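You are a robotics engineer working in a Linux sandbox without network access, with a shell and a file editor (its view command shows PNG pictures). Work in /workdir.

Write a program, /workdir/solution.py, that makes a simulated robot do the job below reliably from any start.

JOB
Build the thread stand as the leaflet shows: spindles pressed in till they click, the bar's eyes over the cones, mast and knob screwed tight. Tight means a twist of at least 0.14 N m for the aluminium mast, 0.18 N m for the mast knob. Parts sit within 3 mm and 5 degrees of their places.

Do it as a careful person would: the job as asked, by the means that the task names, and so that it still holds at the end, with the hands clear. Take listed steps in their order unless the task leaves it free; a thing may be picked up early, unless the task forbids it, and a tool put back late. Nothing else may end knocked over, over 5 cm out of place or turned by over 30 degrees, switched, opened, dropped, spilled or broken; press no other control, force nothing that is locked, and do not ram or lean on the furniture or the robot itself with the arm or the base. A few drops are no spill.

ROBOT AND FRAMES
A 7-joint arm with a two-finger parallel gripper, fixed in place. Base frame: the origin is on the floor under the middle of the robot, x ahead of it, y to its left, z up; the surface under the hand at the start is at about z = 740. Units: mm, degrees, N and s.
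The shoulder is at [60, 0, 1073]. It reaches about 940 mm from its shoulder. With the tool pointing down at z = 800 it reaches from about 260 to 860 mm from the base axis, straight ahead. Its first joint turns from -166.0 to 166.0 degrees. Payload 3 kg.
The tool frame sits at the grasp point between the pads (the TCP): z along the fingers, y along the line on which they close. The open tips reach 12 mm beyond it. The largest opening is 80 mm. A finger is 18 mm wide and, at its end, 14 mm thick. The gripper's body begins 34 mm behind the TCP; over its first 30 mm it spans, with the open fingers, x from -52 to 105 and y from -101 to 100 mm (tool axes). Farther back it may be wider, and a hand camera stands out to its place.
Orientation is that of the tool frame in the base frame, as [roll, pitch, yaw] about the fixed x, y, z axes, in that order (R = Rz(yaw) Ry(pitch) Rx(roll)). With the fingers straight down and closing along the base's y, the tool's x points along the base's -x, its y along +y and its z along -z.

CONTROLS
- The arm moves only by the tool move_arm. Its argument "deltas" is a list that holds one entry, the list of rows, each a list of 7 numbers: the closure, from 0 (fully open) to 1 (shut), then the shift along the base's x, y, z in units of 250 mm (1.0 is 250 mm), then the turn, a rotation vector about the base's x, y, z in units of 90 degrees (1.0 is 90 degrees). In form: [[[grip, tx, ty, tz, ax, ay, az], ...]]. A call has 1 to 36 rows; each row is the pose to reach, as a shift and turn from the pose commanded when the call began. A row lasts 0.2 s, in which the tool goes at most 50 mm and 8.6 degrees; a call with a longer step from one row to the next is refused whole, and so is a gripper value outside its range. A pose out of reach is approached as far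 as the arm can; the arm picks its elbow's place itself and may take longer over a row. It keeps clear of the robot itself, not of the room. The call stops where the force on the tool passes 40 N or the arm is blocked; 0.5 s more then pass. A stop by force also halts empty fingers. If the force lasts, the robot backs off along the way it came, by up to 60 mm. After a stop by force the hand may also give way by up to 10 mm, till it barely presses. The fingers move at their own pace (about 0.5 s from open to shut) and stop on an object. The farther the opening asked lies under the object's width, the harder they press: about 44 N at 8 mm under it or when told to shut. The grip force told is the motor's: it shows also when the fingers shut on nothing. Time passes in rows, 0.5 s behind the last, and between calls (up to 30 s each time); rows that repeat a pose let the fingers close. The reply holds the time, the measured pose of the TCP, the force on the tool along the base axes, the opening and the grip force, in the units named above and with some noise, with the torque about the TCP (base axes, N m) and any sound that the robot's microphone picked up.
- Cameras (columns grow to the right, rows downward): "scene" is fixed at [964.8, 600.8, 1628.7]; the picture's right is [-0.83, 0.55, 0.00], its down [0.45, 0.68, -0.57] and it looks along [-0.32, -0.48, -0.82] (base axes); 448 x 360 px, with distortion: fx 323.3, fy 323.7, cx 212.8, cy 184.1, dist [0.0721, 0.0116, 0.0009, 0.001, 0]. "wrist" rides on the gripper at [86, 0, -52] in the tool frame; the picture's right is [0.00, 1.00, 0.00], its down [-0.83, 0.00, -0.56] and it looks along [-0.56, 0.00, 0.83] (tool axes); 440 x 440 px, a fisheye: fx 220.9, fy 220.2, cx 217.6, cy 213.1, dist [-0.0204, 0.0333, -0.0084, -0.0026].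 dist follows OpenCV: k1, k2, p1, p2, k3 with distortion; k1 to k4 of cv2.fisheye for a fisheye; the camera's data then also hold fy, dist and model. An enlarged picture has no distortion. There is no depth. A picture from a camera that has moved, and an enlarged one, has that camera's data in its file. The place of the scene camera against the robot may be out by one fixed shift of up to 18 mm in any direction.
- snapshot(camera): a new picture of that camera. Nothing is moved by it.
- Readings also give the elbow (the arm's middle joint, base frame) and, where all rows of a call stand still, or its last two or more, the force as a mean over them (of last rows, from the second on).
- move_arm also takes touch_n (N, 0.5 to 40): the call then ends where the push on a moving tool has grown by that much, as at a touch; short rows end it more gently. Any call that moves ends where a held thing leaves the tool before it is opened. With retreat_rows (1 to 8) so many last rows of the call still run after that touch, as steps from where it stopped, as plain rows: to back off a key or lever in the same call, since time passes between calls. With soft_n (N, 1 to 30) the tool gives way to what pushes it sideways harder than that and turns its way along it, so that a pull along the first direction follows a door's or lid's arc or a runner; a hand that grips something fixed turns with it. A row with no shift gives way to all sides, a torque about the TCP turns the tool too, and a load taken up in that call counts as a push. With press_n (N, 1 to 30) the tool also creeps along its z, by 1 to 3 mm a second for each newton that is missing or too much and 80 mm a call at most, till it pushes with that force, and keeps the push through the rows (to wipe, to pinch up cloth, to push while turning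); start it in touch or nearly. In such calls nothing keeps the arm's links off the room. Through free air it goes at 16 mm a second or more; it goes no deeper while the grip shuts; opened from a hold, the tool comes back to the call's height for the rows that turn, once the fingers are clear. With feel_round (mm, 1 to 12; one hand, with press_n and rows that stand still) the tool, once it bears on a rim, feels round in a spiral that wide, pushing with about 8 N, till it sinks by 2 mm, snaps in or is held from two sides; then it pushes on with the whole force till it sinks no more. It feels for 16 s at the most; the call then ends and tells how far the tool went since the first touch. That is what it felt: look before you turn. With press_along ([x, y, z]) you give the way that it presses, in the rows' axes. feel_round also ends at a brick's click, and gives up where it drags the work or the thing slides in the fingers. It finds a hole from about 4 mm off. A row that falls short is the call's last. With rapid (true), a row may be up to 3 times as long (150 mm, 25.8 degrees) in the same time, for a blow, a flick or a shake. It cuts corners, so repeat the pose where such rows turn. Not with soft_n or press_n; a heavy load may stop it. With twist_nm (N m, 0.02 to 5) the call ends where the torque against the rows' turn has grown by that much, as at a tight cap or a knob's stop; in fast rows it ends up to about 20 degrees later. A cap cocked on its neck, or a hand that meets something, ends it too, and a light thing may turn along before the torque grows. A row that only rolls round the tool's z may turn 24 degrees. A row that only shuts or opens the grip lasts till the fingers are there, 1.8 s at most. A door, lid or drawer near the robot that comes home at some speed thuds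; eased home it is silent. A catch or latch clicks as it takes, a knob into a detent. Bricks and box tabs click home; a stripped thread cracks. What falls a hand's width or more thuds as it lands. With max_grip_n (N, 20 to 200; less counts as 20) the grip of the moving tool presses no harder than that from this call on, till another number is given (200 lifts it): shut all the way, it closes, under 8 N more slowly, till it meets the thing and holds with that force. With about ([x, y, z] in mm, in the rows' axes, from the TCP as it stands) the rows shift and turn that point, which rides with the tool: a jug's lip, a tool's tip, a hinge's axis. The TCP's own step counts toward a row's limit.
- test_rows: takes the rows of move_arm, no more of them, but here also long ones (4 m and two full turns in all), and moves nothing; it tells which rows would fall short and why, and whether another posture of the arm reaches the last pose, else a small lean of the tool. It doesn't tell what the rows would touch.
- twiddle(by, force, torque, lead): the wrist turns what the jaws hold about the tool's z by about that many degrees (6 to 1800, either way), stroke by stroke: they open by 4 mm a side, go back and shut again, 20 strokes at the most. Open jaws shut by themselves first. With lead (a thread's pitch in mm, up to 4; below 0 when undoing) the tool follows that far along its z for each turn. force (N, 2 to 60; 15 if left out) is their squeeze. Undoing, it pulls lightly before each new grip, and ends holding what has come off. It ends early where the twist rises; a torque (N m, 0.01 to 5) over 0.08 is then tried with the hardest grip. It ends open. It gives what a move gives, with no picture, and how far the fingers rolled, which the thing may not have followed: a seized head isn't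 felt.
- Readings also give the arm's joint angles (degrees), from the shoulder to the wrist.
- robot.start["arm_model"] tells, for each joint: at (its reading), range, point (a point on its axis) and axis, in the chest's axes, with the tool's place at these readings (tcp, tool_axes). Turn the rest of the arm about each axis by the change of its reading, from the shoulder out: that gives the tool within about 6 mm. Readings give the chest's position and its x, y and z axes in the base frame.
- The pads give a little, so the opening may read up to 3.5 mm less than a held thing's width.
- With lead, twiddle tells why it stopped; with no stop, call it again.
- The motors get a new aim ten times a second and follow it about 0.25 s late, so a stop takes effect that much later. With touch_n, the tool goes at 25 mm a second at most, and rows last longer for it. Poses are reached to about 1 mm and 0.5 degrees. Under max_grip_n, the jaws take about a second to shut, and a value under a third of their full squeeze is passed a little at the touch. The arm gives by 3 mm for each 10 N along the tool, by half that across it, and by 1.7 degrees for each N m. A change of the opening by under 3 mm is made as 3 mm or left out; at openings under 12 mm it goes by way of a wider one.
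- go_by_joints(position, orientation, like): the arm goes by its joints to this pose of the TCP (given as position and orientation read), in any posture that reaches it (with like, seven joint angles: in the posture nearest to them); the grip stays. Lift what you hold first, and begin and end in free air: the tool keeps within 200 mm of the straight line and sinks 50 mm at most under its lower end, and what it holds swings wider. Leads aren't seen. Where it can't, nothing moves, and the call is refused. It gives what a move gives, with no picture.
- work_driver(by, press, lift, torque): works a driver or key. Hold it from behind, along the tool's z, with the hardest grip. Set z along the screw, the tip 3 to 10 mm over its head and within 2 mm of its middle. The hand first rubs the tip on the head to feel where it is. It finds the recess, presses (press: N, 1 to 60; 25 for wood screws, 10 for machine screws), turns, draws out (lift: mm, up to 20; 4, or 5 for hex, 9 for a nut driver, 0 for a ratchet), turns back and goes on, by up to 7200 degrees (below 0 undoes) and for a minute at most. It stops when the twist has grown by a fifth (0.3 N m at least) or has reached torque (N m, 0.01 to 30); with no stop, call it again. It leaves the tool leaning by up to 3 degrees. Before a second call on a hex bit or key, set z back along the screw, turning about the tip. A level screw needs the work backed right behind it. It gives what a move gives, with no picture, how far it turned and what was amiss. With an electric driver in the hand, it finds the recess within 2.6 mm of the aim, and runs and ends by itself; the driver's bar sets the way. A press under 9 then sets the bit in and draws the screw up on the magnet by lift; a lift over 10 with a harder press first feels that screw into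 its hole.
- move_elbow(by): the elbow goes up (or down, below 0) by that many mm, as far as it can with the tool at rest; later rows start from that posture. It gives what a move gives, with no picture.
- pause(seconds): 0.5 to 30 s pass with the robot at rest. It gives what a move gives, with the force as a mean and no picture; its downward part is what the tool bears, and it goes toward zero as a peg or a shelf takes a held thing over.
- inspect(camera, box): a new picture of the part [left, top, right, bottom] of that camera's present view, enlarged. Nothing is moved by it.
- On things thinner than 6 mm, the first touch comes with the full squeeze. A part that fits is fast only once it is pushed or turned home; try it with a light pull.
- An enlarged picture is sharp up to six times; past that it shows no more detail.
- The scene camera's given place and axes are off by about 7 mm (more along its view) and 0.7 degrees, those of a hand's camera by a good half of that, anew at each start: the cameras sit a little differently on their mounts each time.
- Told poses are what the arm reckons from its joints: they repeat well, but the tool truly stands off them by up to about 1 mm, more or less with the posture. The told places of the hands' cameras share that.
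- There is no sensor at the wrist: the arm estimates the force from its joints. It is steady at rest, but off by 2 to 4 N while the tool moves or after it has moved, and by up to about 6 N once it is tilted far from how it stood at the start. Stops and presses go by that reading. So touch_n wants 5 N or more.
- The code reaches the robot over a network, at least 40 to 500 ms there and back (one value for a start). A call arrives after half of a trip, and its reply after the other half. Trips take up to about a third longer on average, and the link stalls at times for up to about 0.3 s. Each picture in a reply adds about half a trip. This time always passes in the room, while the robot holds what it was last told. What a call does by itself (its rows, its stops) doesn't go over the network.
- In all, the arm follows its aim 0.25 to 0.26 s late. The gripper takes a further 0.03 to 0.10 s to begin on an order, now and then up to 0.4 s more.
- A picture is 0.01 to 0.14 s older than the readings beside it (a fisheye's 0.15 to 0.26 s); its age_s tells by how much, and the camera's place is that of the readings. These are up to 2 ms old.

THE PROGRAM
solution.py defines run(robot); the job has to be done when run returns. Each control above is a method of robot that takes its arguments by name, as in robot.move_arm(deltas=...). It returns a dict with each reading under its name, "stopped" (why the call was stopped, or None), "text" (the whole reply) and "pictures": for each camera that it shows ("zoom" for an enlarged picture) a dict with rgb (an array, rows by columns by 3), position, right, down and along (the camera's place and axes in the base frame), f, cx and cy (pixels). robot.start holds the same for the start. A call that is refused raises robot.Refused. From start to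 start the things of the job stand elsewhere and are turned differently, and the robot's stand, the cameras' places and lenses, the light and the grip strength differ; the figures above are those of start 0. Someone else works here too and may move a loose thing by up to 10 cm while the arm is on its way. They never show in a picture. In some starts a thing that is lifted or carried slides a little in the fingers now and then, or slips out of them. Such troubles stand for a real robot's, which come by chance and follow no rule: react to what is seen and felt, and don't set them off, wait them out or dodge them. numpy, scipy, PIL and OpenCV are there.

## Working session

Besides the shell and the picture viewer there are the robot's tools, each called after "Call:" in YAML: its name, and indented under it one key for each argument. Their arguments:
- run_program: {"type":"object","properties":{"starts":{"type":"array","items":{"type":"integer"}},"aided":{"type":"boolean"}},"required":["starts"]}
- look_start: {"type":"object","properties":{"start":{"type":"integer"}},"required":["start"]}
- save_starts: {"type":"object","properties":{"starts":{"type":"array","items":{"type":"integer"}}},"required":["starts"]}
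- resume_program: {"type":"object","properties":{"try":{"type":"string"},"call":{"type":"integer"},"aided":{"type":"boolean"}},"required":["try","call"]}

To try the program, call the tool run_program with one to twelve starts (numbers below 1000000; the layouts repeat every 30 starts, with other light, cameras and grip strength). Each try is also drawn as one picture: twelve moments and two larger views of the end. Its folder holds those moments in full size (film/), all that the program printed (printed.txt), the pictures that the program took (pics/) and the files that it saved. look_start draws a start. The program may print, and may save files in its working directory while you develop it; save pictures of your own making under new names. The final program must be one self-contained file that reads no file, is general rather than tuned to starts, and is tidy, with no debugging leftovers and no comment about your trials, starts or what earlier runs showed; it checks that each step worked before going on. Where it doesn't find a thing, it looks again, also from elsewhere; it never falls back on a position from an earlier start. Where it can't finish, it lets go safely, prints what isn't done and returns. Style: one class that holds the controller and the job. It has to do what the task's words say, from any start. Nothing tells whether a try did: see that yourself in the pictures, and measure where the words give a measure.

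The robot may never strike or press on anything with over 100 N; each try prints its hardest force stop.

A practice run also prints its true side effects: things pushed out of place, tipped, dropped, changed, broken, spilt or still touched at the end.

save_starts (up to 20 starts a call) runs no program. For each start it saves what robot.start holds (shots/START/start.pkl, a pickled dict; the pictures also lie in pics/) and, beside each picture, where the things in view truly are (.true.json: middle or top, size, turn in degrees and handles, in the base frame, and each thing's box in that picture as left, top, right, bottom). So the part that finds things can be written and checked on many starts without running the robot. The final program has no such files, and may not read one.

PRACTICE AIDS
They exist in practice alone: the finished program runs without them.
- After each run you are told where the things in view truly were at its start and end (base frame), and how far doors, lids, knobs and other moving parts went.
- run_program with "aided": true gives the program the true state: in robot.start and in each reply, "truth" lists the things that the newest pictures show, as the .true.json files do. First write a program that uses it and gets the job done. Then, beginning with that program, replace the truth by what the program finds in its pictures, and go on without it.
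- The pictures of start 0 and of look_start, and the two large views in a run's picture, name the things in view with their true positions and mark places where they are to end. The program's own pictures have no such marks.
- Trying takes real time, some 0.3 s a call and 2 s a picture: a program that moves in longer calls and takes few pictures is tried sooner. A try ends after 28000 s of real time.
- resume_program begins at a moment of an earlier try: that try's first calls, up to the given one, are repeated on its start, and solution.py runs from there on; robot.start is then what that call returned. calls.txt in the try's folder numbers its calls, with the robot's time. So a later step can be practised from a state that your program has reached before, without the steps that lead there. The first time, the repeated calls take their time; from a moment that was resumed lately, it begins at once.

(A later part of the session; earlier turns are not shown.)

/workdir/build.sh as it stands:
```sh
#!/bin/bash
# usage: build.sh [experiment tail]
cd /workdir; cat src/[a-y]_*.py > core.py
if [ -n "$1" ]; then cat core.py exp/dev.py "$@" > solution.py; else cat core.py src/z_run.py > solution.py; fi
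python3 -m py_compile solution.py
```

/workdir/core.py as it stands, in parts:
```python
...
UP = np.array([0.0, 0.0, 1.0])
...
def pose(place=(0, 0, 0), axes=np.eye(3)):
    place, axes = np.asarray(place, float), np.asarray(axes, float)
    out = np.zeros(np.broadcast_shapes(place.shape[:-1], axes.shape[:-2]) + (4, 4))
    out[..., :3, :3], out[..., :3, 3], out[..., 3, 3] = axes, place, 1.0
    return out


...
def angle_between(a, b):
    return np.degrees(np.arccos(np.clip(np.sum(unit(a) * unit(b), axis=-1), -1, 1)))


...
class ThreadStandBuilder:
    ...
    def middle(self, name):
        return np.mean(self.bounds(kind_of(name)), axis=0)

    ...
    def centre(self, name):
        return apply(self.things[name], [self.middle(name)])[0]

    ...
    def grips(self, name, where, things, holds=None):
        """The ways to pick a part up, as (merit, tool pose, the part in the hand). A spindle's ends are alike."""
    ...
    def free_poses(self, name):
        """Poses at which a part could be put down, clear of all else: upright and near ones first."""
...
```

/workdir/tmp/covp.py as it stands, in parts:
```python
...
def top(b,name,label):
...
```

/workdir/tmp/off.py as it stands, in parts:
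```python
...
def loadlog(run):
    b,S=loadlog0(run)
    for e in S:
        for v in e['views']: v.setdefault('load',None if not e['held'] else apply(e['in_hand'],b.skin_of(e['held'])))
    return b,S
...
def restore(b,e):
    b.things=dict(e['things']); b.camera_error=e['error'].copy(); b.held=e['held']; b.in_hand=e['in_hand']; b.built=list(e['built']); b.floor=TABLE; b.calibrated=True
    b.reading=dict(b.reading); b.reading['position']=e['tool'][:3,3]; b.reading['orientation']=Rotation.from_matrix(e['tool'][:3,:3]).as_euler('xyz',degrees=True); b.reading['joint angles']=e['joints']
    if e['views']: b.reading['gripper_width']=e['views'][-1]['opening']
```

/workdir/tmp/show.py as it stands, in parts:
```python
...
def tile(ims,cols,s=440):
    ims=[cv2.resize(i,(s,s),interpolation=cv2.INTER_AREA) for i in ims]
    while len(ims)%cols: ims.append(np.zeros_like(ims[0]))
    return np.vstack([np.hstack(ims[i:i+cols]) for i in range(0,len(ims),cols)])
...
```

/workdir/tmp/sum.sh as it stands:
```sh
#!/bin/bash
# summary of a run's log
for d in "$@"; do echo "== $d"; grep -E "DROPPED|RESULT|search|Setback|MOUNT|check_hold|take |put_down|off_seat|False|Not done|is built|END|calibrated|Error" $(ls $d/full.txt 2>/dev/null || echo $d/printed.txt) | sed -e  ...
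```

```bash
cd /workdir; awk '/\[933s/{p=1} p' runs/042_start68/full.txt | grep -v "^  #" | sed -e 's/np.float64//g; s/array//g; s/  */ /g' | cut -c1-200 | head -50; W=210 tmp/sum.sh runs/042_start77 | grep -vE "check_hold|off_seat" | tail -n +12 | cut -c1-200
```

```text
[933s cpu 157] refine bar True [0.84, 0.83] at [696.71 -58.35 941.45] tilt 0.0 yaw -0.9 err [0.71 0.65 0.45] true yaw -1.0
[933s cpu 157] off_seat bar ((0.5483675432419831), (0.00011459347208369784), (0.4079816344927991))
[933s cpu 157] MOUNT knob
[941s cpu 158] refine knob True [0.76] at [ 361.88 -420.32 763.09] tilt 99.5 yaw -2.4 err [-277.12 -778.32 7.09] true yaw 89.0
[949s cpu 159] refine knob True [0.46, 0.76] at [ 360.51 -428.89 754.55] tilt 88.4 yaw 0.1 err [-278.49 -786.89 -1.45] true yaw 89.0
[1014s cpu 198] refine knob True [0.67] at [ 454.33 -433.85 741.53] tilt 64.2 yaw 0.1 err [-184.67 -791.85 -14.47] true yaw 89.0
[1022s cpu 199] refine knob True [0.52, 0.56] at [ 465.13 -428.18 740.67] tilt 87.5 yaw 7.8 err [-173.87 -786.18 -15.33] true yaw 89.0
Setback: the knob cannot be gripped.
[1029s cpu 203] MOUNT knob
[1031s cpu 204] refine knob True [0.71] at [ 473.55 -421.08 730.42] tilt 71.7 yaw -0.5 err [-165.45 -779.08 -25.58] true yaw 89.0
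[1036s cpu 205] refine knob True [0.65, 0.47] at [ 471.7 -422.54 725.55] tilt 107.5 yaw 5.9 err [-167.3 -780.54 -30.45] true yaw 89.0
Setback: the knob cannot be gripped.
[1042s cpu 209] MOUNT knob
[1044s cpu 210] refine knob True [0.53] at [ 479.14 -431.96 728.82] tilt 70.2 yaw 3.2 err [-159.86 -789.96 -27.18] true yaw 89.0
[1049s cpu 211] refine knob True [0.45, 0.43] at [ 484.48 -433.79 743.67] tilt 109.2 yaw -29.8 err [-154.52 -791.79 -12.33] true yaw 89.0
Setback: the knob cannot be gripped.
[1056s cpu 216] MOUNT knob
[1058s cpu 216] refine knob True [0.7] at [ 486.32 -427.02 738.78] tilt 113.8 yaw -0.6 err [-152.68 -785.02 -17.22] true yaw 89.0
[1062s cpu 217] refine knob True [0.53, 0.46] at [ 498.71 -420.49 725.7 ] tilt 73.5 yaw 1.4 err [-140.29 -778.49 -30.3 ] true yaw 89.0
Setback: the knob cannot be gripped.
[1070s cpu 223] MOUNT knob
[1073s cpu 224] refine knob True [0.61] at [ 503.85 -409.47 720.67] tilt 45.7 yaw -0.3 err [-135.15 -767.47 -35.33] true yaw 89.0
[1077s cpu 225] refine knob True [0.46, 0.73] at [ 503.42 -422.05 728.34] tilt 70.4 yaw 0.1 err [-135.58 -780.05 -27.66] true yaw 89.0
Setback: the knob cannot be gripped.
[1086s cpu 231] MOUNT knob
[1088s cpu 232] refine knob True [0.7] at [ 498.45 -423.27 724.04] tilt 107.3 yaw 2.3 err [-140.55 -781.27 -31.96] true yaw 89.0
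[1093s cpu 233] refine knob True [0.66, 0.48] at [ 500.11 -421.18 723.64] tilt 108.2 yaw 6.5 err [-138.89 -779.18 -32.36] true yaw 89.0
Setback: the knob cannot be gripped.
RESULT failed knob
[1104s cpu 239] refine bar True [0.73] at [696.42 -58.62 941.92] tilt 0.0 yaw -0.9 err [0.42 0.38 0.92] true yaw -1.0
[1108s cpu 240] refine bar True [0.71, 0.77] at [696.57 -58.7 941.69] tilt 0.0 yaw -1.0 err [0.57 0.3 0.69] true yaw -1.0
[1108s cpu 240] off_seat bar ((0.7246926323476285), (0.00011459665254114654), (0.313262318385668))
RESULT missing ['second holder', 'blue cone', 'knob']
[1118s cpu 240] END 568 MB
[72s c28] search tray 0.7 (([ 714.68, -110.12, 744. ]), ([0., 0., 1.]))
[72s c29] search other tray 0.69 (([730.44, 406.83, 744. ]), ([0., 0., 1.]))
[72s c30] calibrated [ 3.67 -2.27 -9.83 -0.2 0.12 0.06] at [635.39 144.86 757.5 ] tilt 0.0 yaw 96.3 err [-0.61 -0.14 0.5 ] true yaw 96.0
[72s c33] MOUNT first spindle
[90s c34] take first spindle point [ 0. -0. 85.] tilt 0.0 tool [674.58 345.92 832.9 ] lean (([-0., 0., 0.]), (-99.63637672089088))
[113s c35] DROPPED first spindle from [641.9 87.1 880.5] [([671.0, 74.0, 762.0], -150.0), ([685.0, 405.0, 800.0], 80.0)]
Setback: injected.
[115s c35] MOUNT first spindle
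[130s c40] search first spindle 0.55 (([670.38, 73.92, 761.64]), ([ 0.49, -0.87, 0. ]))
[144s c45] take first spindle point [10.5 -0. 96. ] tilt 60.0 tool [691.54 35.9 771.9 ] lean (([26.27, 14.96, -0. ]), (119.69345997237329))
[195s c47] take first spindle point [ 0. -0. 85.] tilt 0.0 tool [641.83 86.73 841.76] lean (([ 0., -0., 0.]), (-33.732613721391196))
[220s c47] MOUNT second spindle
[228s c49] take second spindle point [ 0. -0. 85.] tilt 0.0 tool [684.64 405.12 832.82] lean (([-0., -0., 0.]), (-129.654810195675))
[252s c50] DROPPED second spindle from [636.2 227.9 880.5] [([642.0, 87.0, 809.0], -15.0), ([546.0, 256.0, 746.0], 166.0)]
Setback: injected.
[254s c50] MOUNT second spindle
[270s c55] search second spindle 0.57 (([546.19, 257.16, 748.13]), ([ 0.24, 0.97, -0.06]))
Setback: the second spindle cannot be gripped.
[362s c105] MOUNT second spindle
Setback: the second spindle cannot be gripped.
[443s c159] MOUNT second spindle
[663s c281] refine second spindle False [0.01] at [539.84 399.37 745.79] tilt 89.9 yaw -12.9 err [-5.16 70.37 -0.21] true yaw 161.0
[675s c286] search second spindle 0.51 (([544.07, 328.57, 744.45]), ([0.33, 0.94, 0.04]))
Setback: the second spindle cannot be gripped.
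[739s c308] MOUNT second spindle
Setback: the second spindle cannot be gripped.
[1015s c433] MOUNT second spindle
[1022s c437] take second spindle point [-10.5 -0. 96. ] tilt 75.0 tool [555.97 430.32 755.68] lean (([-14.09, 5.57, 0. ]), (69.70559075040441))
[1077s c441] MOUNT mast
[1086s c442] take mast point [ 0. -0. 168.] tilt 0.0 tool [696.63 476.01 916.31] lean (([ 0., -0., 0.]), (160.36273740603403))
[1243s c445] MOUNT first holder
[1253s c447] take first holder point [ 0. -0. 28.] tilt 0.0 tool [591.47 -57.06 768.13] lean (([-0., 0., 0.]), (-35.03428123677879))
Setback: the first holder is not in the fingers.
[1270s c448] MOUNT first holder
[1272s c448] refine first holder False [0.0] at [591.48 -57. 756.11] tilt 0.0 yaw -0.0
[1285s c453] search first holder 0.61 (([540.21, -37.31, 756.09]), ([0.01, 0. , 1. ]))
[1299s c456] take first holder point [-0. -0. 28.] tilt 6.0 tool [540.1 -37.27 768. ] lean (([ 4.91, 3.44, -0. ]), (-54.97355207990339))
[1323s c457] DROPPED first holder from [590.4 25. 881.4] []
Setback: injected.
[1325s c457] MOUNT first holder
[1341s c461] search first holder 0.6 (([533.63, -24.9 , 756.28]), ([-0.01, 0.01, 1. ]))
[1354s c464] take first holder point [ 0. -0. 28.] tilt 12.0 tool [533.63 -25.04 767.96] lean (([11.28, 4.1 , -0. ]), (-70.03954393375287))
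[1400s c467] MOUNT second holder
[1409s c469] take second holder point [ 0. -0. 28.] tilt 0.0 tool [718.34 -57.02 776.51] lean (([ 0., 0., -0.]), (145.17407621702793))
[1439s c470] DROPPED second holder from [698.9 206.7 913.9] [([709.0, 181.0, 756.0], -160.0), ([641.0, 87.0, 786.0], 39.0)]
Setback: injected.
[1440s c470] MOUNT second holder
[1458s c475] search second holder 0.6 (([709.13, 180.94, 755.92]), ([-0.02, -0.02, 1. ]))
[1472s c479] take second holder point [ 0. -0. 28.] tilt 24.0 tool [709.22 180.76 768.23] lean (([ 4.17, 23.63, -0. ]), (-10.015263959615297))
[1524s c483] MOUNT red cone
[1534s c484] take red cone point [ 0. -0. 86.] tilt 0.0 tool [832.58 8.41 825.42] lean (([ 0., 0., -0.]), (-100.03125133188657))
[1586s c489] MOUNT blue cone
[1596s c490] take blue cone point [ 0. -0. 86.] tilt 0.0 tool [ 579.52 -165.13 825.62] lean (([ 0., 0., -0.]), (114.95619687638774))
[1650s c494] MOUNT bar
[1660s c497] take bar point [ 0. -0. 13.5] tilt 12.0 tool [770.59 375.21 769.35] lean (([11.83, -2.02, 0. ]), (-99.68244667574893))
[1688s c498] DROPPED bar from [710. 272.7 998.9] [([736.0, 301.0, 752.0], 99.0)]
Setback: injected.
[1690s c498] MOUNT bar
[1703s c512] search bar 0.51 (([736.91, 300.85, 750.98]), ([-0.1 , -0.11, 0.99]))
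[1728s c515] take bar point [ 0. -0. 15.] tilt 0.0 tool [735.92 299.54 762.6 ] lean (([ 5.9, -0.1, 0. ]), (-81.06562010440146))
[1770s c519] MOUNT knob
[1781s c522] take knob point [ 0. -0. 15.] tilt 0.0 tool [579.86 361.16 754.88] lean (([ 0., -0., 0.]), (145.43462785450066))
[1809s c524] DROPPED knob from [746.3 152. 993.3] [([761.0, 195.0, 748.0], 68.0)]
Setback: injected.
[1811s c524] MOUNT knob
[1830s c528] search knob 0.49 (([762.57, 196.05, 749.77]), ([-0.06, -0.12, 0.99]))
Setback: the knob cannot be gripped.
[2065s c604] MOUNT knob
Setback: the knob cannot be gripped.
[2261s c666] MOUNT knob
Setback: the knob cannot be gripped.
[2461s c733] MOUNT knob
Setback: the knob cannot be gripped.
[2669s c804] MOUNT knob
Setback: the knob cannot be gripped.
RESULT failed knob
RESULT missing ['knob']
[2882s c870] END 707 MB
```

View /workdir/runs/042_start68/film.png

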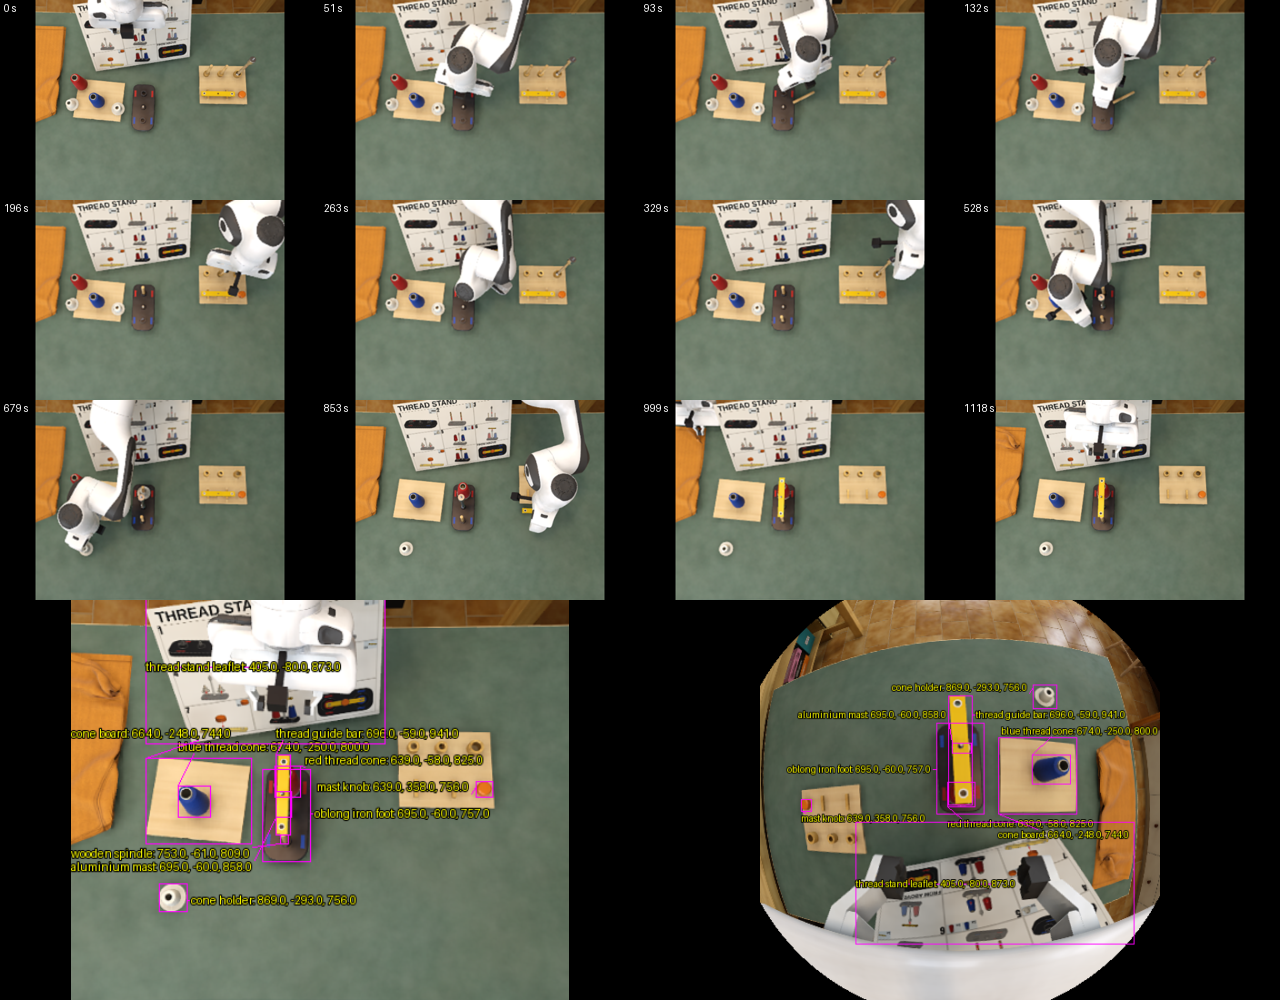

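```bash
cd /workdir; cat src/d_match.py
```

```text
    # ------------------------------------------------------------------ matching shapes to pictures

    def middle(self, name):
        return np.mean(self.bounds(kind_of(name)), axis=0)

    def slack(self, name):
        """How freely a thing's pose is fitted. Till the camera is calibrated, any thing's height is in doubt."""
        return FREE_SLACK if name in SEATS else FLAT_SLACK + np.array([0, 0, 4 * (not self.calibrated), 0, 0, 0])

    def look_of(self, name, thin=1):
        """A thing's edges and colour spots; for a turned part, as seen from 60 angles off its axis."""
        kind = kind_of(name)
        if (name, thin) not in self.looks:
            if kind in TURNED:
                angles = np.radians(np.arange(1.5, 180, 3))
                eyes = self.middle(name) + 260 * np.c_[np.sin(angles), 0 * angles, np.cos(angles)]
                looks = [turned_look(kind, eye) for eye in eyes]
            else:
                looks = [flat_look(kind)]
            edges = np.array([edge[::thin] for edge, _ in looks])
            spots = np.array([[point for point, _ in spot] for _, spot in looks], float)
            points = np.concatenate([edges[..., :3], spots], axis=1)
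            shown = np.ones(points.shape[:2], bool)
            if kind in TURNED:
                shown = ~self.hidden(points, eyes[:, None], [(kind, np.eye(4))], depth=0.4)
            colours = [list(COLOURS).index(colour or name.split()[0]) for _, colour in looks[0][1]]
            self.looks[name, thin] = points, edges[..., 3:], shown, np.array(colours)
        return self.looks[name, thin]

    def outline(self, name, poses, view, thin=1):
        """For each pose: the edge points and spots in the base frame, the edges' directions, and what shows."""
        points, directions, shown, _ = self.look_of(name, thin)
        eye = apply(np.linalg.inv(poses), [view['eye']])[:, 0] - self.middle(name)
        side, facing = np.zeros(len(poses), int), True
        if name == 'bar':
            half = np.ptp(self.bounds(name), axis=0) / 2
            facing = (np.trunc(1.001 * (points - self.middle(name)) / half) * eye[:, None] > half).any(axis=-1)
        elif kind_of(name) in TURNED:
            side = np.minimum(angle_between(eye, UP) // 3, 59).astype(int)
            poses = poses @ pose(axes=yawed(bearing_of(eye)))
        return apply(poses, points[side]), directions[side] @ np.swapaxes(poses[:, :3, :3], 1, 2), shown[side] & facing

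    def open_pixels(self, view, name=None):
        """Where the picture shows neither the hand nor, unless they are sought, its load or the leaflet."""
        in_hand = name is not None and name == self.held
        leaflet = None if in_hand or name == 'leaflet' else self.things.get('leaflet')
        key = 'open', in_hand, leaflet is not None and leaflet.tobytes()
        if key not in view['maps']:
            mask = np.zeros(view['rgb'].shape[:2], np.uint8)
            mask[3:-3, 3:-3] = 1
            shapes = []
            if view['tool'] is not None:
                fingers = [skin([box], gap=30.0) + (0, view['opening'] / 2, 0) for box in FINGER_BOXES]
                palm = [skin([(-20, 20, y, y + 20, -55, -35.5)], gap=30.0) for y in range(-100, 100, 20)]
                load = [] if in_hand or view['load'] is None else [view['load']]
                shapes = [apply(view['tool'], shape) for shape in fingers + [f * (1, -1, 1) for f in fingers] + palm + load]
                if view['model']:
                    rows, columns = np.indices(mask.shape)
                    mask[np.hypot(columns - view['cx'], rows - view['cy']) > 1.12 * view['f']] = 0
            if leaflet is not None:
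                shapes += [apply(leaflet, [(x + dx, p * LEAFLET_LEAN, p * LEAFLET_TOP) for dx in (0, 60) for p in (q, q + 0.25)])
                           for x in np.arange(-LEAFLET_HALF, LEAFLET_HALF, 60) for q in np.arange(0, 1, 0.25)]
            for shape in shapes:
                hull = cv2.convexHull(np.round(self.project(view, shape)[0]).astype(np.int32))
                cv2.fillConvexPoly(mask, hull, 0)
            view['maps'][key] = cv2.erode(mask, np.ones((5, 5), np.uint8)).astype(bool)
        return view['maps'][key]

    def in_sight(self, view, name, points, at):
        """Which points of a thing, at these pixels, are hidden by neither the hand nor the leaflet."""
        seen = self.open_pixels(view, name)[at]
        if 'leaflet' in self.things:
            leaflet = self.things['leaflet']
            face = leaflet[:3, :3] @ (0, -LEAFLET_TOP, LEAFLET_LEAN)
            before = ((points - leaflet[:3, 3]) @ face) * ((view['eye'] - leaflet[:3, 3]) @ face) > 0
            seen = seen | before & self.open_pixels(view, 'leaflet')[at]
        return seen

    @staticmethod
    def shades(view):
        """The picture at a common brightness."""
        if 'shades' not in view['maps']:
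            image = cv2.GaussianBlur(view['rgb'].astype(np.float32), (0, 0), 0.8)
            view['maps']['shades'] = image / (np.median(image) + 30)
        return view['maps']['shades']

    def colour_map(self, view):
        """How well each pixel agrees with each of the colours, from 0 to 1."""
        if 'colours' not in view['maps']:
            logs = np.log(cv2.GaussianBlur(view['rgb'].astype(np.float32), (0, 0), 0.7) + 8)
            light = logs.mean(axis=2)
            light = light - np.median(light[self.open_pixels(view, 'leaflet')])
            values = np.dstack([logs[..., 0] - logs[..., 1], logs[..., 2] - logs[..., 1], light])
            maps = [np.minimum(values - limits[0::2], limits[1::2] - values) / (0.06, 0.1, 0.3)
                    for limits in np.array(list(COLOURS.values()))]
            view['maps']['colours'] = np.clip(np.min(maps, axis=3) + 0.7, 0, 1).astype(np.float32)
        return view['maps']['colours']

    def edge_map(self, view, blur):
        """Edges as complex numbers that point at twice the angle of their normals, spread by `blur` pixels."""
        blur = 2 ** (np.round(2 * np.log2(max(blur, 1.0))) / 2)
        if blur not in view['maps']:
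            image = self.shades(view)
            across, down = (cv2.Sobel(image, cv2.CV_32F, *order) / 8 for order in ((1, 0), (0, 1)))
            field = np.dstack([(across ** 2 - down ** 2).sum(axis=2), 2 * (across * down).sum(axis=2)])
            field /= cv2.dilate(np.linalg.norm(field, axis=2), np.ones((5, 5), np.uint8))[..., None] + 0.02 ** 2
            field = cv2.GaussianBlur(field, (0, 0), blur) * np.hypot(1, blur / 1.1)
            field = field[..., 0] + 1j * field[..., 1]
            view['maps'][blur] = field / np.maximum(1, np.abs(field))
        return view['maps'][blur]

    @staticmethod
    def pixel_index(view, pixels):
        limits = np.array(view['rgb'].shape[1::-1]) - 1
        columns, rows = np.moveaxis(np.clip(pixels + 0.5, 0, limits).astype(int), -1, 0)
        return rows, columns

    def evidence(self, name, poses, view, blur, thin=1, covered=None):
        """What a view says for a thing at each of these poses.

        Per edge point: how well it lies on an edge (within `blur` mm), the angle that it spans, its distance, whether
        the thing shows it and whether the view does. Then the sum of the spots' colour matches, and their number.
        """
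        points, directions, shown = self.outline(name, poses, view, thin)
        count = directions.shape[1]
        pixels, distance = self.project(view, points)
        along = (self.project(view, points[:, :count] + directions)[0] - pixels[:, :count]) @ (1, 1j)
        length = np.abs(along) + 1e-9
        rows, columns = self.pixel_index(view, pixels)
        seen = shown & self.in_sight(view, name, points, (rows, columns))
        if covered is not None:
            seen &= ~covered
        field = self.edge_map(view, blur * view['f'] / np.median(distance))[rows[:, :count], columns[:, :count]]
        spots = self.colour_map(view)[self.look_of(name, thin)[3], rows[:, count:], columns[:, count:]]
        return (-(field * np.conj(along / length) ** 2).real, length / view['f'], distance[:, :count], shown[:, :count],
                seen[:, :count], (spots * seen[:, count:]).sum(axis=1), seen[:, count:].sum(axis=1))

    def covers(self, name, poses, views):
        """For each view and pose, which of a thing's points lie behind other things."""
        return [self.hidden(self.outline(name, poses, view)[0], view['eye'], self.bodies(name, 'leaflet')) for view in views]

    def score(self, name, poses, views, blur=0.6, thin=1, covers=None):
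        """How well a thing at each of these poses explains the views' edges and colours, from 0 to 1."""
        if covers is None:
            covers = self.covers(name, poses, views) if len(poses) == 1 and thin == 1 else [None] * len(views)
        sums = np.zeros((5, len(poses)))
        for view, covered in zip(views, covers):
            edges, span, distance, shown, seen, *spots = self.evidence(name, poses, view, blur, thin, covered)
            length = span * distance
            sums += [(edges * length * seen).sum(axis=1), (length * seen).sum(axis=1), *spots,
                     (length * shown).sum(axis=1) / len(views)]
        least = sums[4] * (0.3 if len(views) == 1 else 0.9)
        off_colour = 0.85 * (1 - sums[2] / np.maximum(sums[3], 1))
        return np.maximum(sums[0], 0) / np.maximum(sums[1], least) * (1 - off_colour)

    def held_support(self, name, in_hands, looks, blur):
        """For a part at each pose in the hand: the support for its rings and for its flanks, and how much of each shows.

        Each look is a list of like views from different places; an edge counts as far as all of them show it.
        """
        flank = np.abs(self.look_of(name)[1][..., 2]).max(axis=0) > 0.5
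        sums = 0
        for views in looks:
            evidence = [self.evidence(name, view['tool'] @ in_hands, view, blur) for view in views]
            _, span, distance, _, seen, _, _ = evidence[-1]
            span = span * seen * np.sqrt(distance / 100)
            edges = np.min([edges for edges, *_ in evidence], axis=0)
            sums = sums + np.array([(edges - 0.1) * span, span]) @ np.c_[~flank, flank]
        return sums

    def nudged(self, name, poses, by, frame=None):
        """Poses shifted by by[:3] and turned by by[3:], about the thing's middle or in the given frame."""
        if frame is None:
            frame = pose(apply(poses, [self.middle(name)])[..., 0, :])
        shift, twist = (np.einsum('...ij,...j->...i', frame[..., :3, :3], part) for part in (by[..., :3], by[..., 3:]))
        if kind_of(name) in TURNED:
            twist = twist - poses[..., :3, 2] * np.sum(twist * poses[..., :3, 2], axis=-1, keepdims=True)
        return pose(frame[..., :3, 3] + shift, turn(twist)) @ shifted(poses, -frame[..., :3, 3])

    def climb(self, name, poses, views, slack, frame=None, blur=3.0, tries=50):
        """Improves each pose by random steps that shrink; slack gives their first size."""
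        random = np.random.default_rng(0)
        covers = [np.repeat(covered, tries, axis=0) for covered in self.covers(name, poses, views)]
        for size in (1, 1, 0.7, 0.7, 0.5, 0.35, 0.25, 0.15):
            steps = random.normal(size=(len(poses), tries, 6)) * slack * size * random.uniform(0.2, 1, (len(poses), tries, 1))
            steps[:, 0] = 0
            trials = self.nudged(name, poses[:, None], steps, frame)
            scores = self.score(name, trials.reshape(-1, 4, 4), views, blur * size, covers=covers).reshape(len(poses), tries)
            poses = trials[np.arange(len(poses)), scores.argmax(axis=1)]
        return poses[np.argsort(-scores.max(axis=1))]

    def edge_matches(self, name, where, view, reach):
        """Pairs a thing's edge points with the picture's nearest clear edges, up to `reach` mm away."""
        points, directions, shown = (part[0] for part in self.outline(name, where[None], view))
        points, shown = points[:len(directions)], shown[:len(directions)]
        pixels, distance = self.project(view, points)
        along = self.project(view, points + directions)[0] - pixels
        weight = np.linalg.norm(along, axis=1) * distance / view['f']
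        keep = shown & (weight > 0.15) & self.in_sight(view, name, points, self.pixel_index(view, pixels))
        others = self.bodies(name, 'leaflet') + ([] if kind_of(name) in TURNED else [(kind_of(name), where)])
        keep[keep] = ~self.hidden(points[keep], self.true_camera(view)[0], others)
        if not keep.any():
            return None
        pixels, normals, scale = pixels[keep], unit(along[keep, ::-1] * (1, -1)), view['f'] / np.median(distance)
        span = max(1.5, reach * scale)
        offsets = np.arange(-np.ceil(span) - 2, np.ceil(span) + 2.1, 0.5)
        profile = 0
        for aside in (-1.2, 0, 1.2):
            at = (pixels + aside * unit(along[keep]))[:, None] + offsets[:, None] * normals[:, None]
            profile = profile + cv2.remap(self.shades(view), at.astype(np.float32), None, cv2.INTER_LINEAR,
                                          borderMode=cv2.BORDER_REPLICATE) / 3
        slope, offsets = np.linalg.norm(profile[:, 2:] - profile[:, :-2], axis=2), offsets[2:-2]
        before, slope, after = slope[:, :-2], slope[:, 1:-1], slope[:, 2:]
        clear = slope / (slope + 0.04) * (slope >= before) * (slope > after) * (slope > 0.008)
        best = np.arange(len(pixels)), (clear * np.exp(-(offsets / span) ** 2)).argmax(axis=1)
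        offset = offsets[best[1]] + 0.25 * (after - before)[best] / np.maximum((2 * slope - before - after)[best], 1e-6)
        return (apply(np.linalg.inv(where), points[keep]), pixels + np.clip(offset, -span - 2, span + 2)[:, None] * normals,
                normals / (0.5 + 0.1 * scale), clear[best] * weight[keep])

    def fit(self, name, where, views, slack, frame=None, reach=2.0, seen_at=None):
        """Least-squares fit of a pose to the views' edges.

        Given the pose at which each view alone shows the thing, the camera's mounting is fitted too.
        """
        calibrate = seen_at is not None
        spread = np.r_[slack, [5.0] * 3 + [0.6] * 3 if calibrate else [0.0] * 6]
        free = np.flatnonzero(spread)
        known, x = np.r_[np.zeros(6), self.camera_error * (not calibrate)], np.zeros(len(free))
        if calibrate:
            x[-6:] = self.camera_error / spread[6:]

        def unpack(x):
            values = known.copy()
            values[free] += x * spread[free]
            return self.nudged(name, where, values[:6], frame), values[6:]

        def misses(x, matches):
            moved, error = unpack(x)
            return np.concatenate([np.sum((self.project(view, apply(moved, points), error)[0] - pixels) * normals, axis=1)
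                                   for view, (points, pixels, normals, _) in matches])
        for part in (1, 1, 0.6, 0.4, 0.3):
            moved, self.camera_error = unpack(x)
            matches = [(view, self.edge_matches(name, seen, view, reach * part))
                       for view, seen in zip(views, seen_at or [moved] * len(views))]
            matches = [match for match in matches if match[1] is not None]
            if not matches:
                break
            trust = np.concatenate([match[3] for _, match in matches])
            for tolerance in (30, 10, 3) if seen_at else (1.5 * reach * part,) * 3:
                miss = misses(x, matches)
                slopes = np.array([misses(x + step, matches) - miss for step in 0.001 * np.eye(len(x))]) / 0.001
                weighted = slopes * trust / (1 + (miss / tolerance) ** 2)
                x = x - np.linalg.solve(weighted @ slopes.T + np.eye(len(x)), weighted @ miss + x)
            seen_at = None
        moved, self.camera_error = unpack(x)
        return moved

    def search(self, name, views):
        """The pose within reach that best explains the views, and its score. Places that have changed come first."""
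        kind, middle = kind_of(name), self.middle(name)
        loose, width = name in SEATS, np.ptp(self.bounds(kind), axis=0)[:2].min()
        step = {'leaflet': 16.0, 'tray': 12.0, 'foot': 8.0, 'cone': 8.0}.get(kind, 5.0)
        places = np.array(list(itertools.product(np.arange(-1000, 1000, step), repeat=2)))
        places = places[(np.hypot(*places.T) < 1000) & (np.hypot(*places.T) > 250)]
        if 'foot' in self.things and name != 'foot':
            places = places[np.linalg.norm(places - self.things['foot'][:2, 3], axis=1) < (650 if loose else 480)]
        taken = [(self.centre(other), 0.8 * width) for other in self.around() if other != name and kind_of(other) == kind]
        for centre, radius in taken + [(centre, 30) for other, centre in self.ruled_out if other == name]:
            places = places[np.linalg.norm(places - centre[:2], axis=1) > radius]
        colour = np.bincount(self.look_of(name)[3]).argmax()

        def stands_out(centres):
            if kind in ('spindle', 'mast'):
                return self.novelty(views, centres)
            return 1 - 0.9 * self.colour_share(views, centres, colour, width) if kind == 'knob' else np.ones(len(centres))
        found = []
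        for (tilt, height), support in itertools.product(RESTS[kind], (0, BOARD, 2 * BOARD) if loose else (0,)):
            round_ = kind in TURNED and tilt % 180 == 0
            yaws = np.arange(0, 180 if kind in ('bar', 'tray') else 360, 360 if round_ else 15 if kind in TURNED else 6.0)
            axes = yawed(yaws) @ turn([tilt, 0.0, 0])
            centres = np.c_[places, np.full(len(places), TABLE + support + height)]
            share = self.colour_share(views, centres, colour, width / 4)
            weight = stands_out(centres) * (1 + self.novelty(views, centres))
            likely = np.argsort(-share * weight * (share > 0.4))[:min(np.sum(share > 0.4), 24000 // len(axes))]
            poses = pose(centres[likely, None] - axes @ middle, axes).reshape(-1, 4, 4)
            scores = np.concatenate([self.score(name, poses[i:i + 2000], views, 0.7 * step, thin=3)
                                     for i in range(0, len(poses), 2000)] + [[]]) * np.repeat(weight[likely], len(axes))
            best = np.argsort(-scores)[:200]
            found += [(scores[i], poses[i]) for i in best[self.has_room(name, poses[best])]]
        starts, marks = [], np.vstack([middle, np.diag([0, 0, 30] if kind in TURNED else [60, 0, 0])])
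        for _, where in sorted(found, key=lambda item: -item[0]):
            if len(starts) < 10 and all(np.abs(apply(where - other, marks)).max() > 2 * step for other in starts):
                starts.append(where)
        if not starts:
            return None, 0.0
        ends = self.climb(name, np.array(starts), views, self.slack(name) * (1 if loose else step / 8), blur=0.6 * step)
        centres = apply(ends, [middle])[:, 0]
        scores = self.score(name, ends, views, 2.0, covers=self.covers(name, ends, views))
        scores *= self.has_room(name, ends) * stands_out(centres)
        best = np.argmax(scores * (1 + self.novelty(views, centres)) + (scores > FOUND))
        return ends[best], scores[best]

    def has_room(self, name, poses):
        """Which poses do not have a part within another thing, save where it is made to fit."""
        room = np.full(len(poses), np.inf)
        if name in SEATS and name != 'bar':
            core = apply(poses, np.outer((0.4, 1, 1.6), self.middle(name)))
            for kind, where in self.bodies(name):
                if kind in ('rack', 'tray', 'foot', 'leaflet'):
                    room = np.minimum(room, np.median(distance_to(kind, apply(np.linalg.inv(where), core)), axis=1))
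        return (room > 2.5) | (poses[:, 2, 2] > 0.9) & (name != 'knob')

    def novelty(self, views, places):
        """How far places look other than in the first overviews, from near 0 to 1."""
        def colours(view):
            at = self.pixel_index(view, self.project(view, places)[0])
            return np.where(self.open_pixels(view)[at][:, None], cv2.GaussianBlur(self.shades(view), (0, 0), 1.8)[at], np.nan)
        before = np.array([colours(view) for view in self.first_overviews or views])
        change = np.array([np.fmin.reduce(np.linalg.norm(colours(view) - before, axis=2)) for view in views])
        return np.clip(np.nansum(change, axis=0) / (np.isfinite(change).sum(axis=0) + 0.1) / 0.2, 0.05, 1)

    def colour_share(self, views, places, colour, size):
        """The mean share of a colour within `size` mm of places, over the views that show them."""
        total, count = np.zeros((2, len(places)))
        for view in views:
            pixels, distance = self.project(view, places)
            at = self.pixel_index(view, pixels)
            seen = self.open_pixels(view)[at]
            if seen.any():
                blur = size * view['f'] / np.median(distance[seen])
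                total += seen * cv2.GaussianBlur(self.colour_map(view)[colour], (0, 0), blur)[at]
                count += seen
        return total / np.maximum(count, 1) - 0.2 / (count + 1)
```

```bash
cd /workdir; cat tmp/v6.py tmp/covp.py; awk '/\[1811s/{p=1} p' runs/042_start77/full.txt | sed -e 's/np.float64//g; s/array//g; s/  */ /g' | grep -E "refine|touch|Setback" | cut -c1-190 | head -50
```

```text
from off import *
b,S=loadlog(sys.argv[1]); ims=[]
for i in map(int,sys.argv[2:]):
    e=S[i]; restore(b,e)
    for v in e['views']: ims.append(draw(b,v,[(e['name'],e['things'][e['name']])] if e['name'] else list(e['things'].items()),2))
Image.fromarray(tile(ims[:12],3,600)).save('/workdir/tmp/a.png')
from cov import *
def top(b,name,label):
    im=np.full((400,400,3),255,np.uint8); c=b.centre(name)[:2]; sh=b.joint_points[0][:2]
    R=yawed(-bearing_of(np.r_[c-sh,0])+90)[:2,:2]
    px=lambda P:np.round(((np.asarray(P)[...,:2]-c)@R.T)*(0.8,-0.8)+200).astype(int)
    for r in (700,800,900): cv2.circle(im,tuple(map(int,px(sh))),int(r*.8),(200,200,255),1)
    L=b.things['leaflet']; cv2.polylines(im,[px(apply(L,[(-210,0,0),(210,0,0),(210,153,0),(-210,153,0)]))],True,(0,0,0),1)
    for n,w in sorted(b.things.items(),key=lambda it:(it[0]==name,it[0] in SEATS)):
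        if n=='leaflet': continue
        P=apply(w,skin(BOXES.get(kind_of(n),()),ROUNDS.get(kind_of(n),()),gap=4.0))
        for p,z in zip(px(P),P[:,2]): cv2.circle(im,tuple(map(int,p)),1,(255,0,0) if n==name else (0,0,0) if z>800 else (0,150,0) if z>762 else (190,190,190),-1)
    cv2.putText(im,label,(3,14),0,0.45,(0,0,255),1); cv2.rectangle(im,(0,0),(399,399),(0,0,0)); return im
if __name__=='__main__':
    ims=[]
    for i in eval(sys.argv[1]):
        b,name,s,tilt=case(i); ims.append(top(b,name,f'{i} {name} {tilt}'))
    Image.fromarray(tile(ims,5,320)).save('a.png')
[1838s cpu 529] refine knob True [0.82] at [761.79 195.53 748.72] tilt 179.6 yaw 0.0 err [0.79 0.53 0.72] true yaw 68.0
[1844s cpu 531] refine knob True [0.78, 0.82] at [761.06 195.31 747.7 ] tilt 178.8 yaw -0.0 err [ 0.06 0.31 -0.3 ] true yaw 68.0
 #592 move_arm {'touch_n': 8} p[773.5, 228.4, 758.8] d[-0.1 -0.3 -0.2] F[3.2, 0.6, 1.3] T[-0.01, 0.24, 0.28] w0.0 g33.2 q[13 68 0 57 25 65 60]
 #593 move_arm {'touch_n': 8} p[759.8, 176.3, 759.3] d[ 0.2 -0.2 0.3] F[3.0, 2.4, 0.0] T[-0.21, 0.23, 0.15] w0.0 g31.9 q[10 62 0 68 26 62 55]
[1885s cpu 545] refine knob True [0.64] at [754.68 148.05 746.45] tilt 177.4 yaw 0.1 err [ 0.68 0.05 -1.55] true yaw 73.0
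[1895s cpu 546] refine knob True [0.61, 0.81] at [754.22 148.14 747.82] tilt 178.7 yaw 0.0 err [ 0.22 0.14 -0.18] true yaw 73.0
 #604 move_arm {'touch_n': 8} p[767.6, 182.2, 759.5] d[-0.1 0. 0.4] F[2.8, 3.4, 2.1] T[-0.34, 0.13, 0.33] w0.0 g32.4 q[10 69 0 53 20 74 46]
 #605 move_arm {'touch_n': 8} p[753.9, 130.2, 759.6] d[0.2 0.2 0.5] F[1.8, 2.8, 1.6] T[-0.36, -0.02, 0.16] w0.0 g32.4 q[ 7 63 -1 64 21 70 41]
[1932s cpu 559] refine knob True [0.61] at [732.7 111.12 746.7 ] tilt 177.5 yaw 0.1 err [-0.3 0.12 -1.3 ] true yaw 56.0
[1942s cpu 560] refine knob True [0.61, 0.8] at [732.45 111.14 747.71] tilt 178.3 yaw 0.0 err [-0.55 0.14 -0.29] true yaw 56.0
 #617 move_arm {'touch_n': 8} p[747.4, 73.2, 759.1] d[ 0. -0.4 0.1] F[2.0, 1.9, 0.7] T[-0.21, 0.16, 0.14] w0.0 g32.4 q[ 5 68 1 53 2 83 -175]
 #618 move_arm {'touch_n': 8} p[733.5, 125.9, 759.1] d[0.1 0.2 0.1] F[2.2, 1.7, -0.1] T[-0.09, 0.09, 0.06] w0.0 g32.5 q[ 8 66 2 58 2 80 -171]
[1978s cpu 573] refine knob True [0.82] at [727.99 153.57 747.79] tilt 178.4 yaw -0.0
[1982s cpu 574] refine knob True [0.82, 0.76] at [728.11 153.45 747.73] tilt 178.6 yaw 0.0
 #627 move_arm {'touch_n': 8} p[732.9, 192.2, 759.4] d[-0.1 -0.2 0.4] F[0.4, 1.1, 0.4] T[-0.11, -0.05, 0.05] w0.0 g32.7 q[ 12 70 5 50 2 83 -166]
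 #628 move_arm {'touch_n': 8} p[733.0, 138.4, 759.0] d[ 0. -0. -0.] F[2.4, 2.5, -1.1] T[-0.11, 0.27, 0.2] w0.0 g32.4 q[ 10 66 1 57 3 80 -171]
[2016s cpu 587] refine knob True [0.82] at [728.86 110.29 747.78] tilt 178.8 yaw 0.0 err [-0.14 0.29 -0.22] true yaw 45.0
[2021s cpu 588] refine knob True [0.81, 0.77] at [728.47 110.24 747.13] tilt 178.8 yaw 0.0 err [-0.53 0.24 -0.87] true yaw 45.0
 #637 move_arm {'touch_n': 8} p[743.5, 72.5, 758.3] d[ 0.1 -0.2 -0.1] F[1.3, 1.4, 1.3] T[-0.04, -0.02, 0.09] w0.0 g32.2 q[ 4 67 2 56 1 81 -175]
 #638 move_arm {'touch_n': 8} p[729.1, 124.7, 758.8] d[-0.3 -0.1 0.4] F[1.5, 2.4, -1.3] T[-0.15, 0.13, 0.22] w0.0 g32.3 q[ 8 64 3 61 1 79 -171]
[2057s cpu 603] refine knob True [0.8] at [721.73 152.69 747.68] tilt 178.4 yaw 0.0 err [-0.27 -0.31 -0.32] true yaw 45.0
[2062s cpu 604] refine knob True [0.8, 0.77] at [721.47 152.7 747.38] tilt 178.7 yaw 0.0 err [-0.53 -0.3 -0.62] true yaw 45.0
Setback: the knob cannot be gripped.
[2067s cpu 605] refine knob True [0.82] at [721.98 152.63 747.73] tilt 179.1 yaw 0.0 err [-0.02 -0.37 -0.27] true yaw 45.0
[2072s cpu 606] refine knob True [0.81, 0.79] at [721.72 152.74 747.29] tilt 178.8 yaw 0.0 err [-0.28 -0.26 -0.71] true yaw 45.0
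 #652 move_arm {'touch_n': 8} p[726.5, 191.6, 758.9] d[-0.1 0. 0.3] F[-0.3, 1.9, 1.2] T[-0.22, -0.07, 0.15] w0.0 g32.3 q[ 12 68 5 54 2 81 -166]
 #653 move_arm {'touch_n': 8} p[726.9, 138.0, 758.8] d[0.3 0.4 0.2] F[1.5, 2.4, -0.8] T[-0.31, 0.21, 0.09] w0.0 g32.5 q[ 9 64 2 61 2 78 -171]
[2106s cpu 619] refine knob True [0.81] at [722.14 110.09 747.66] tilt 178.9 yaw -0.0
[2111s cpu 620] refine knob True [0.81, 0.77] at [721.89 110.09 747.29] tilt 178.8 yaw 0.0
 #662 move_arm {'touch_n': 8} p[736.4, 72.4, 758.6] d[-0.4 -0.1 0. ] F[2.8, 4.0, -0.7] T[-0.42, 0.12, 0.26] w0.0 g32.4 q[ 4 65 2 60 0 80 -174]
 #663 move_arm {'touch_n': 8} p[722.7, 124.1, 758.5] d[-0.2 -0.6 -0.1] F[2.9, 1.4, -1.4] T[-0.1, 0.19, 0.09] w0.0 g32.5 q[ 8 63 2 63 2 78 -171]
[2142s cpu 631] refine knob True [0.82] at [717.48 152.02 747.82] tilt 179.1 yaw 0.1 err [ 0.48 0.02 -0.18] true yaw 45.0
[2148s cpu 632] refine knob True [0.81, 0.66] at [716.71 152. 746.67] tilt 178.5 yaw 0.0 err [-0.29 0. -1.33] true yaw 45.0
 #673 move_arm {'touch_n': 8} p[711.8, 189.3, 757.6] d[ 0.3 -0.4 -0.3] F[2.5, 2.1, 0.7] T[-0.2, 0.11, 0.24] w0.0 g32.3 q[ 12 63 4 63 2 77 -166]
 #674 move_arm {'touch_n': 8} p[725.3, 137.5, 758.3] d[-0.2 -0.1 0.4] F[3.7, 4.0, 0.6] T[-0.37, 0.31, 0.23] w0.0 g32.3 q[ 9 64 3 62 1 78 -170]
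[2182s cpu 643] refine knob True [0.81] at [724.82 108.95 747.81] tilt 178.8 yaw -0.0 err [-0.18 -0.05 -0.19] true yaw 45.0
[2187s cpu 644] refine knob True [0.8, 0.77] at [724.58 109.04 747.58] tilt 179.0 yaw -0.0 err [-0.42 0.04 -0.42] true yaw 45.0
 #683 move_arm {'touch_n': 8} p[739.7, 71.6, 759.5] d[0.2 0.1 0.6] F[2.7, 0.7, 0.8] T[-0.09, 0.17, 0.03] w0.0 g32.2 q[ 4 65 2 58 1 80 -175]
 #684 move_arm {'touch_n': 8} p[725.8, 123.3, 759.4] d[ 0.3 -0.4 0.5] F[2.5, 1.0, 0.0] T[-0.08, -0.06, 0.04] w0.0 g32.4 q[ 8 63 2 62 2 78 -171]
[2217s cpu 653] refine knob True [0.81] at [718.82 151.33 747.44] tilt 179.0 yaw -0.0 err [-0.18 0.33 -0.56] true yaw 45.0
[2222s cpu 654] refine knob True [0.81, 0.76] at [718.8 151.32 747.4 ] tilt 179.0 yaw 0.0 err [-0.2 0.32 -0.6 ] true yaw 45.0
 #693 move_arm {'touch_n': 8} p[713.6, 188.2, 758.3] d[ 0. -0.8 -0.4] F[1.0, 3.8, -0.1] T[-0.36, 0.13, 0.24] w0.0 g32.7 q[ 13 64 3 62 3 78 -167]
 #694 move_arm {'touch_n': 8} p[727.1, 136.7, 758.7] d[-0.5 -0.1 -0. ] F[1.3, 3.7, -0.5] T[-0.44, 0.1, 0.19] w0.0 g33.0 q[ 9 64 2 60 2 79 -171]
[2254s cpu 665] refine knob True [0.82] at [725.95 108.96 747.98] tilt 178.9 yaw -0.0 err [-0.05 -0.04 -0.02] true yaw 45.0
[2259s cpu 666] refine knob True [0.81, 0.77] at [725.43 108.98 747.31] tilt 178.8 yaw -0.0 err [-0.57 -0.02 -0.69] true yaw 45.0
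Setback: the knob cannot be gripped.
[2264s cpu 667] refine knob True [0.81] at [725.55 108.96 747.77] tilt 179.1 yaw -0.0 err [-0.45 -0.04 -0.23] true yaw 45.0
[2269s cpu 668] refine knob True [0.8, 0.78] at [725.46 109.16 747.32] tilt 178.6 yaw 0.0 err [-0.54 0.16 -0.68] true yaw 45.0
 #708 move_arm {'touch_n': 8} p[740.4, 71.8, 758.4] d[ 0. 0.1 -0.2] F[4.3, 0.7, 1.6] T[-0.03, 0.21, 0.18] w0.0 g32.7 q[ 6 66 0 58 2 80 -175]
 #709 move_arm {'touch_n': 8} p[725.9, 124.4, 758.7] d[-0.5 0.6 0.1] F[3.3, 0.9, -0.9] T[-0.07, 0.19, 0.13] w0.0 g32.6 q[ 9 63 1 62 3 78 -171]
```

```bash
cd /workdir; ./build.sh; cd tmp; cat > st.py <<'E'
from covp import *
def state(run,name,k=-1,cond=None):
    b,S=loadlog(run)
    idx=[i for i,e in enumerate(S) if e['what']=='refine' and e['name']==name and len(e['views'])==2 and (cond is None or cond(e))]
    e=S[idx[k]]; restore(b,e); b.aim=b.tool
    b.overviews=[x for x in S[:idx[k]] if x['what']=='survey'][-1]['views']
    b.first_overviews=[x for x in S if x['what']=='survey'][0]['views']
    return b
def fake(b):
    class F(Fake):
        colour_share=ThreadStandBuilder.colour_share
    b.__class__=F; b.ops=[]; return b
CASES={'a':('042_start68','second holder',-1,None),'b':('042_start73','bar',-1,None),
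 'c':('042_start77','second spindle',1,None),'d':('042_start77','knob',1,None),
 'e':('040_start63','bar',-1,None)}
def get(k):
    run,name,i,c=CASES[k]; return fake(state(run,name,i,c)),name
if __name__=='__main__':
    ims=[]
    for k in 'abcd':
        b,name=get(k); ims.append(top(b,name,k+' '+name))
        print(k,b.centre(name),b.things[name][:3,2],'r',np.hypot(*(b.centre(name)-b.joint_points[0])[:2]))
        gs=list(b.grips(name,b.things[name],b.things)); print(' grips',[(round(angle_between(ih[:3,2],-UP)),np.linalg.inv(ih)[:3,3].round().tolist(),round(m)) for m,t,ih in gs])
        print(' places',len(list(b.free_poses(name))), {tuple((w@pose(b.middle(name)))[:2,3].round()) for w in b.free_poses(name)})
    Image.fromarray(tile(ims,4,400)).save('a.png')
E
python3 st.py
```

```text
a [ 869.71 -292.5   756.02] [-0. -0.  1.] r 861.0131101286094
 grips []
 places 136 {(np.float64(600.0), np.float64(75.0)), (np.float64(500.0), np.float64(-375.0)), (np.float64(375.0), np.float64(425.0)), (np.float64(575.0), np.float64(525.0)), (np.float64(375.0), np.float64(350.0)), (np.float64(750.0), np.float64(175.0)), (np.float64(675.0), np.float64(75.0)), (np.float64(750.0), np.float64(100.0))}
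b [555.63 310.96 744.12] [-0. -0.  1.] r 584.9326928272405
 grips []
 places 64 {(np.float64(871.0), np.float64(267.0)), (np.float64(800.0), np.float64(337.0)), (np.float64(811.0), np.float64(277.0)), (np.float64(650.0), np.float64(0.0)), (np.float64(751.0), np.float64(288.0)), (np.float64(822.0), np.float64(217.0)), (np.float64(700.0), np.float64(50.0)), (np.float64(750.0), np.float64(100.0))}
c [545.71 256.19 745.99] [ 0.24  0.97 -0.  ] r 549.0009998252945
 grips []
 places 64 {(np.float64(350.0), np.float64(650.0)), (np.float64(425.0), np.float64(650.0)), (np.float64(525.0), np.float64(575.0)), (np.float64(450.0), np.float64(575.0)), (np.float64(375.0), np.float64(575.0)), (np.float64(425.0), np.float64(-225.0)), (np.float64(750.0), np.float64(200.0)), (np.float64(575.0), np.float64(525.0))}
d [761.06 195.31 747.7 ] [-0.    0.02 -1.  ] r 727.6393400357811
 grips [(135, [-0.0, -0.0, -2.0], -3), (155, [-0.0, -0.0, -2.0], -6), (155, [-0.0, -0.0, -2.0], -6)]
 places 144 {(np.float64(575.0), np.float64(-125.0)), (np.float64(680.0), np.float64(-60.0)), (np.float64(500.0), np.float64(-125.0)), (np.float64(696.0), np.float64(475.0)), (np.float64(715.0), np.float64(-110.0)), (np.float64(750.0), np.float64(175.0)), (np.float64(750.0), np.float64(-60.0)), (np.float64(750.0), np.float64(-160.0)), (np.float64(680.0), np.float64(-160.0))}
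```

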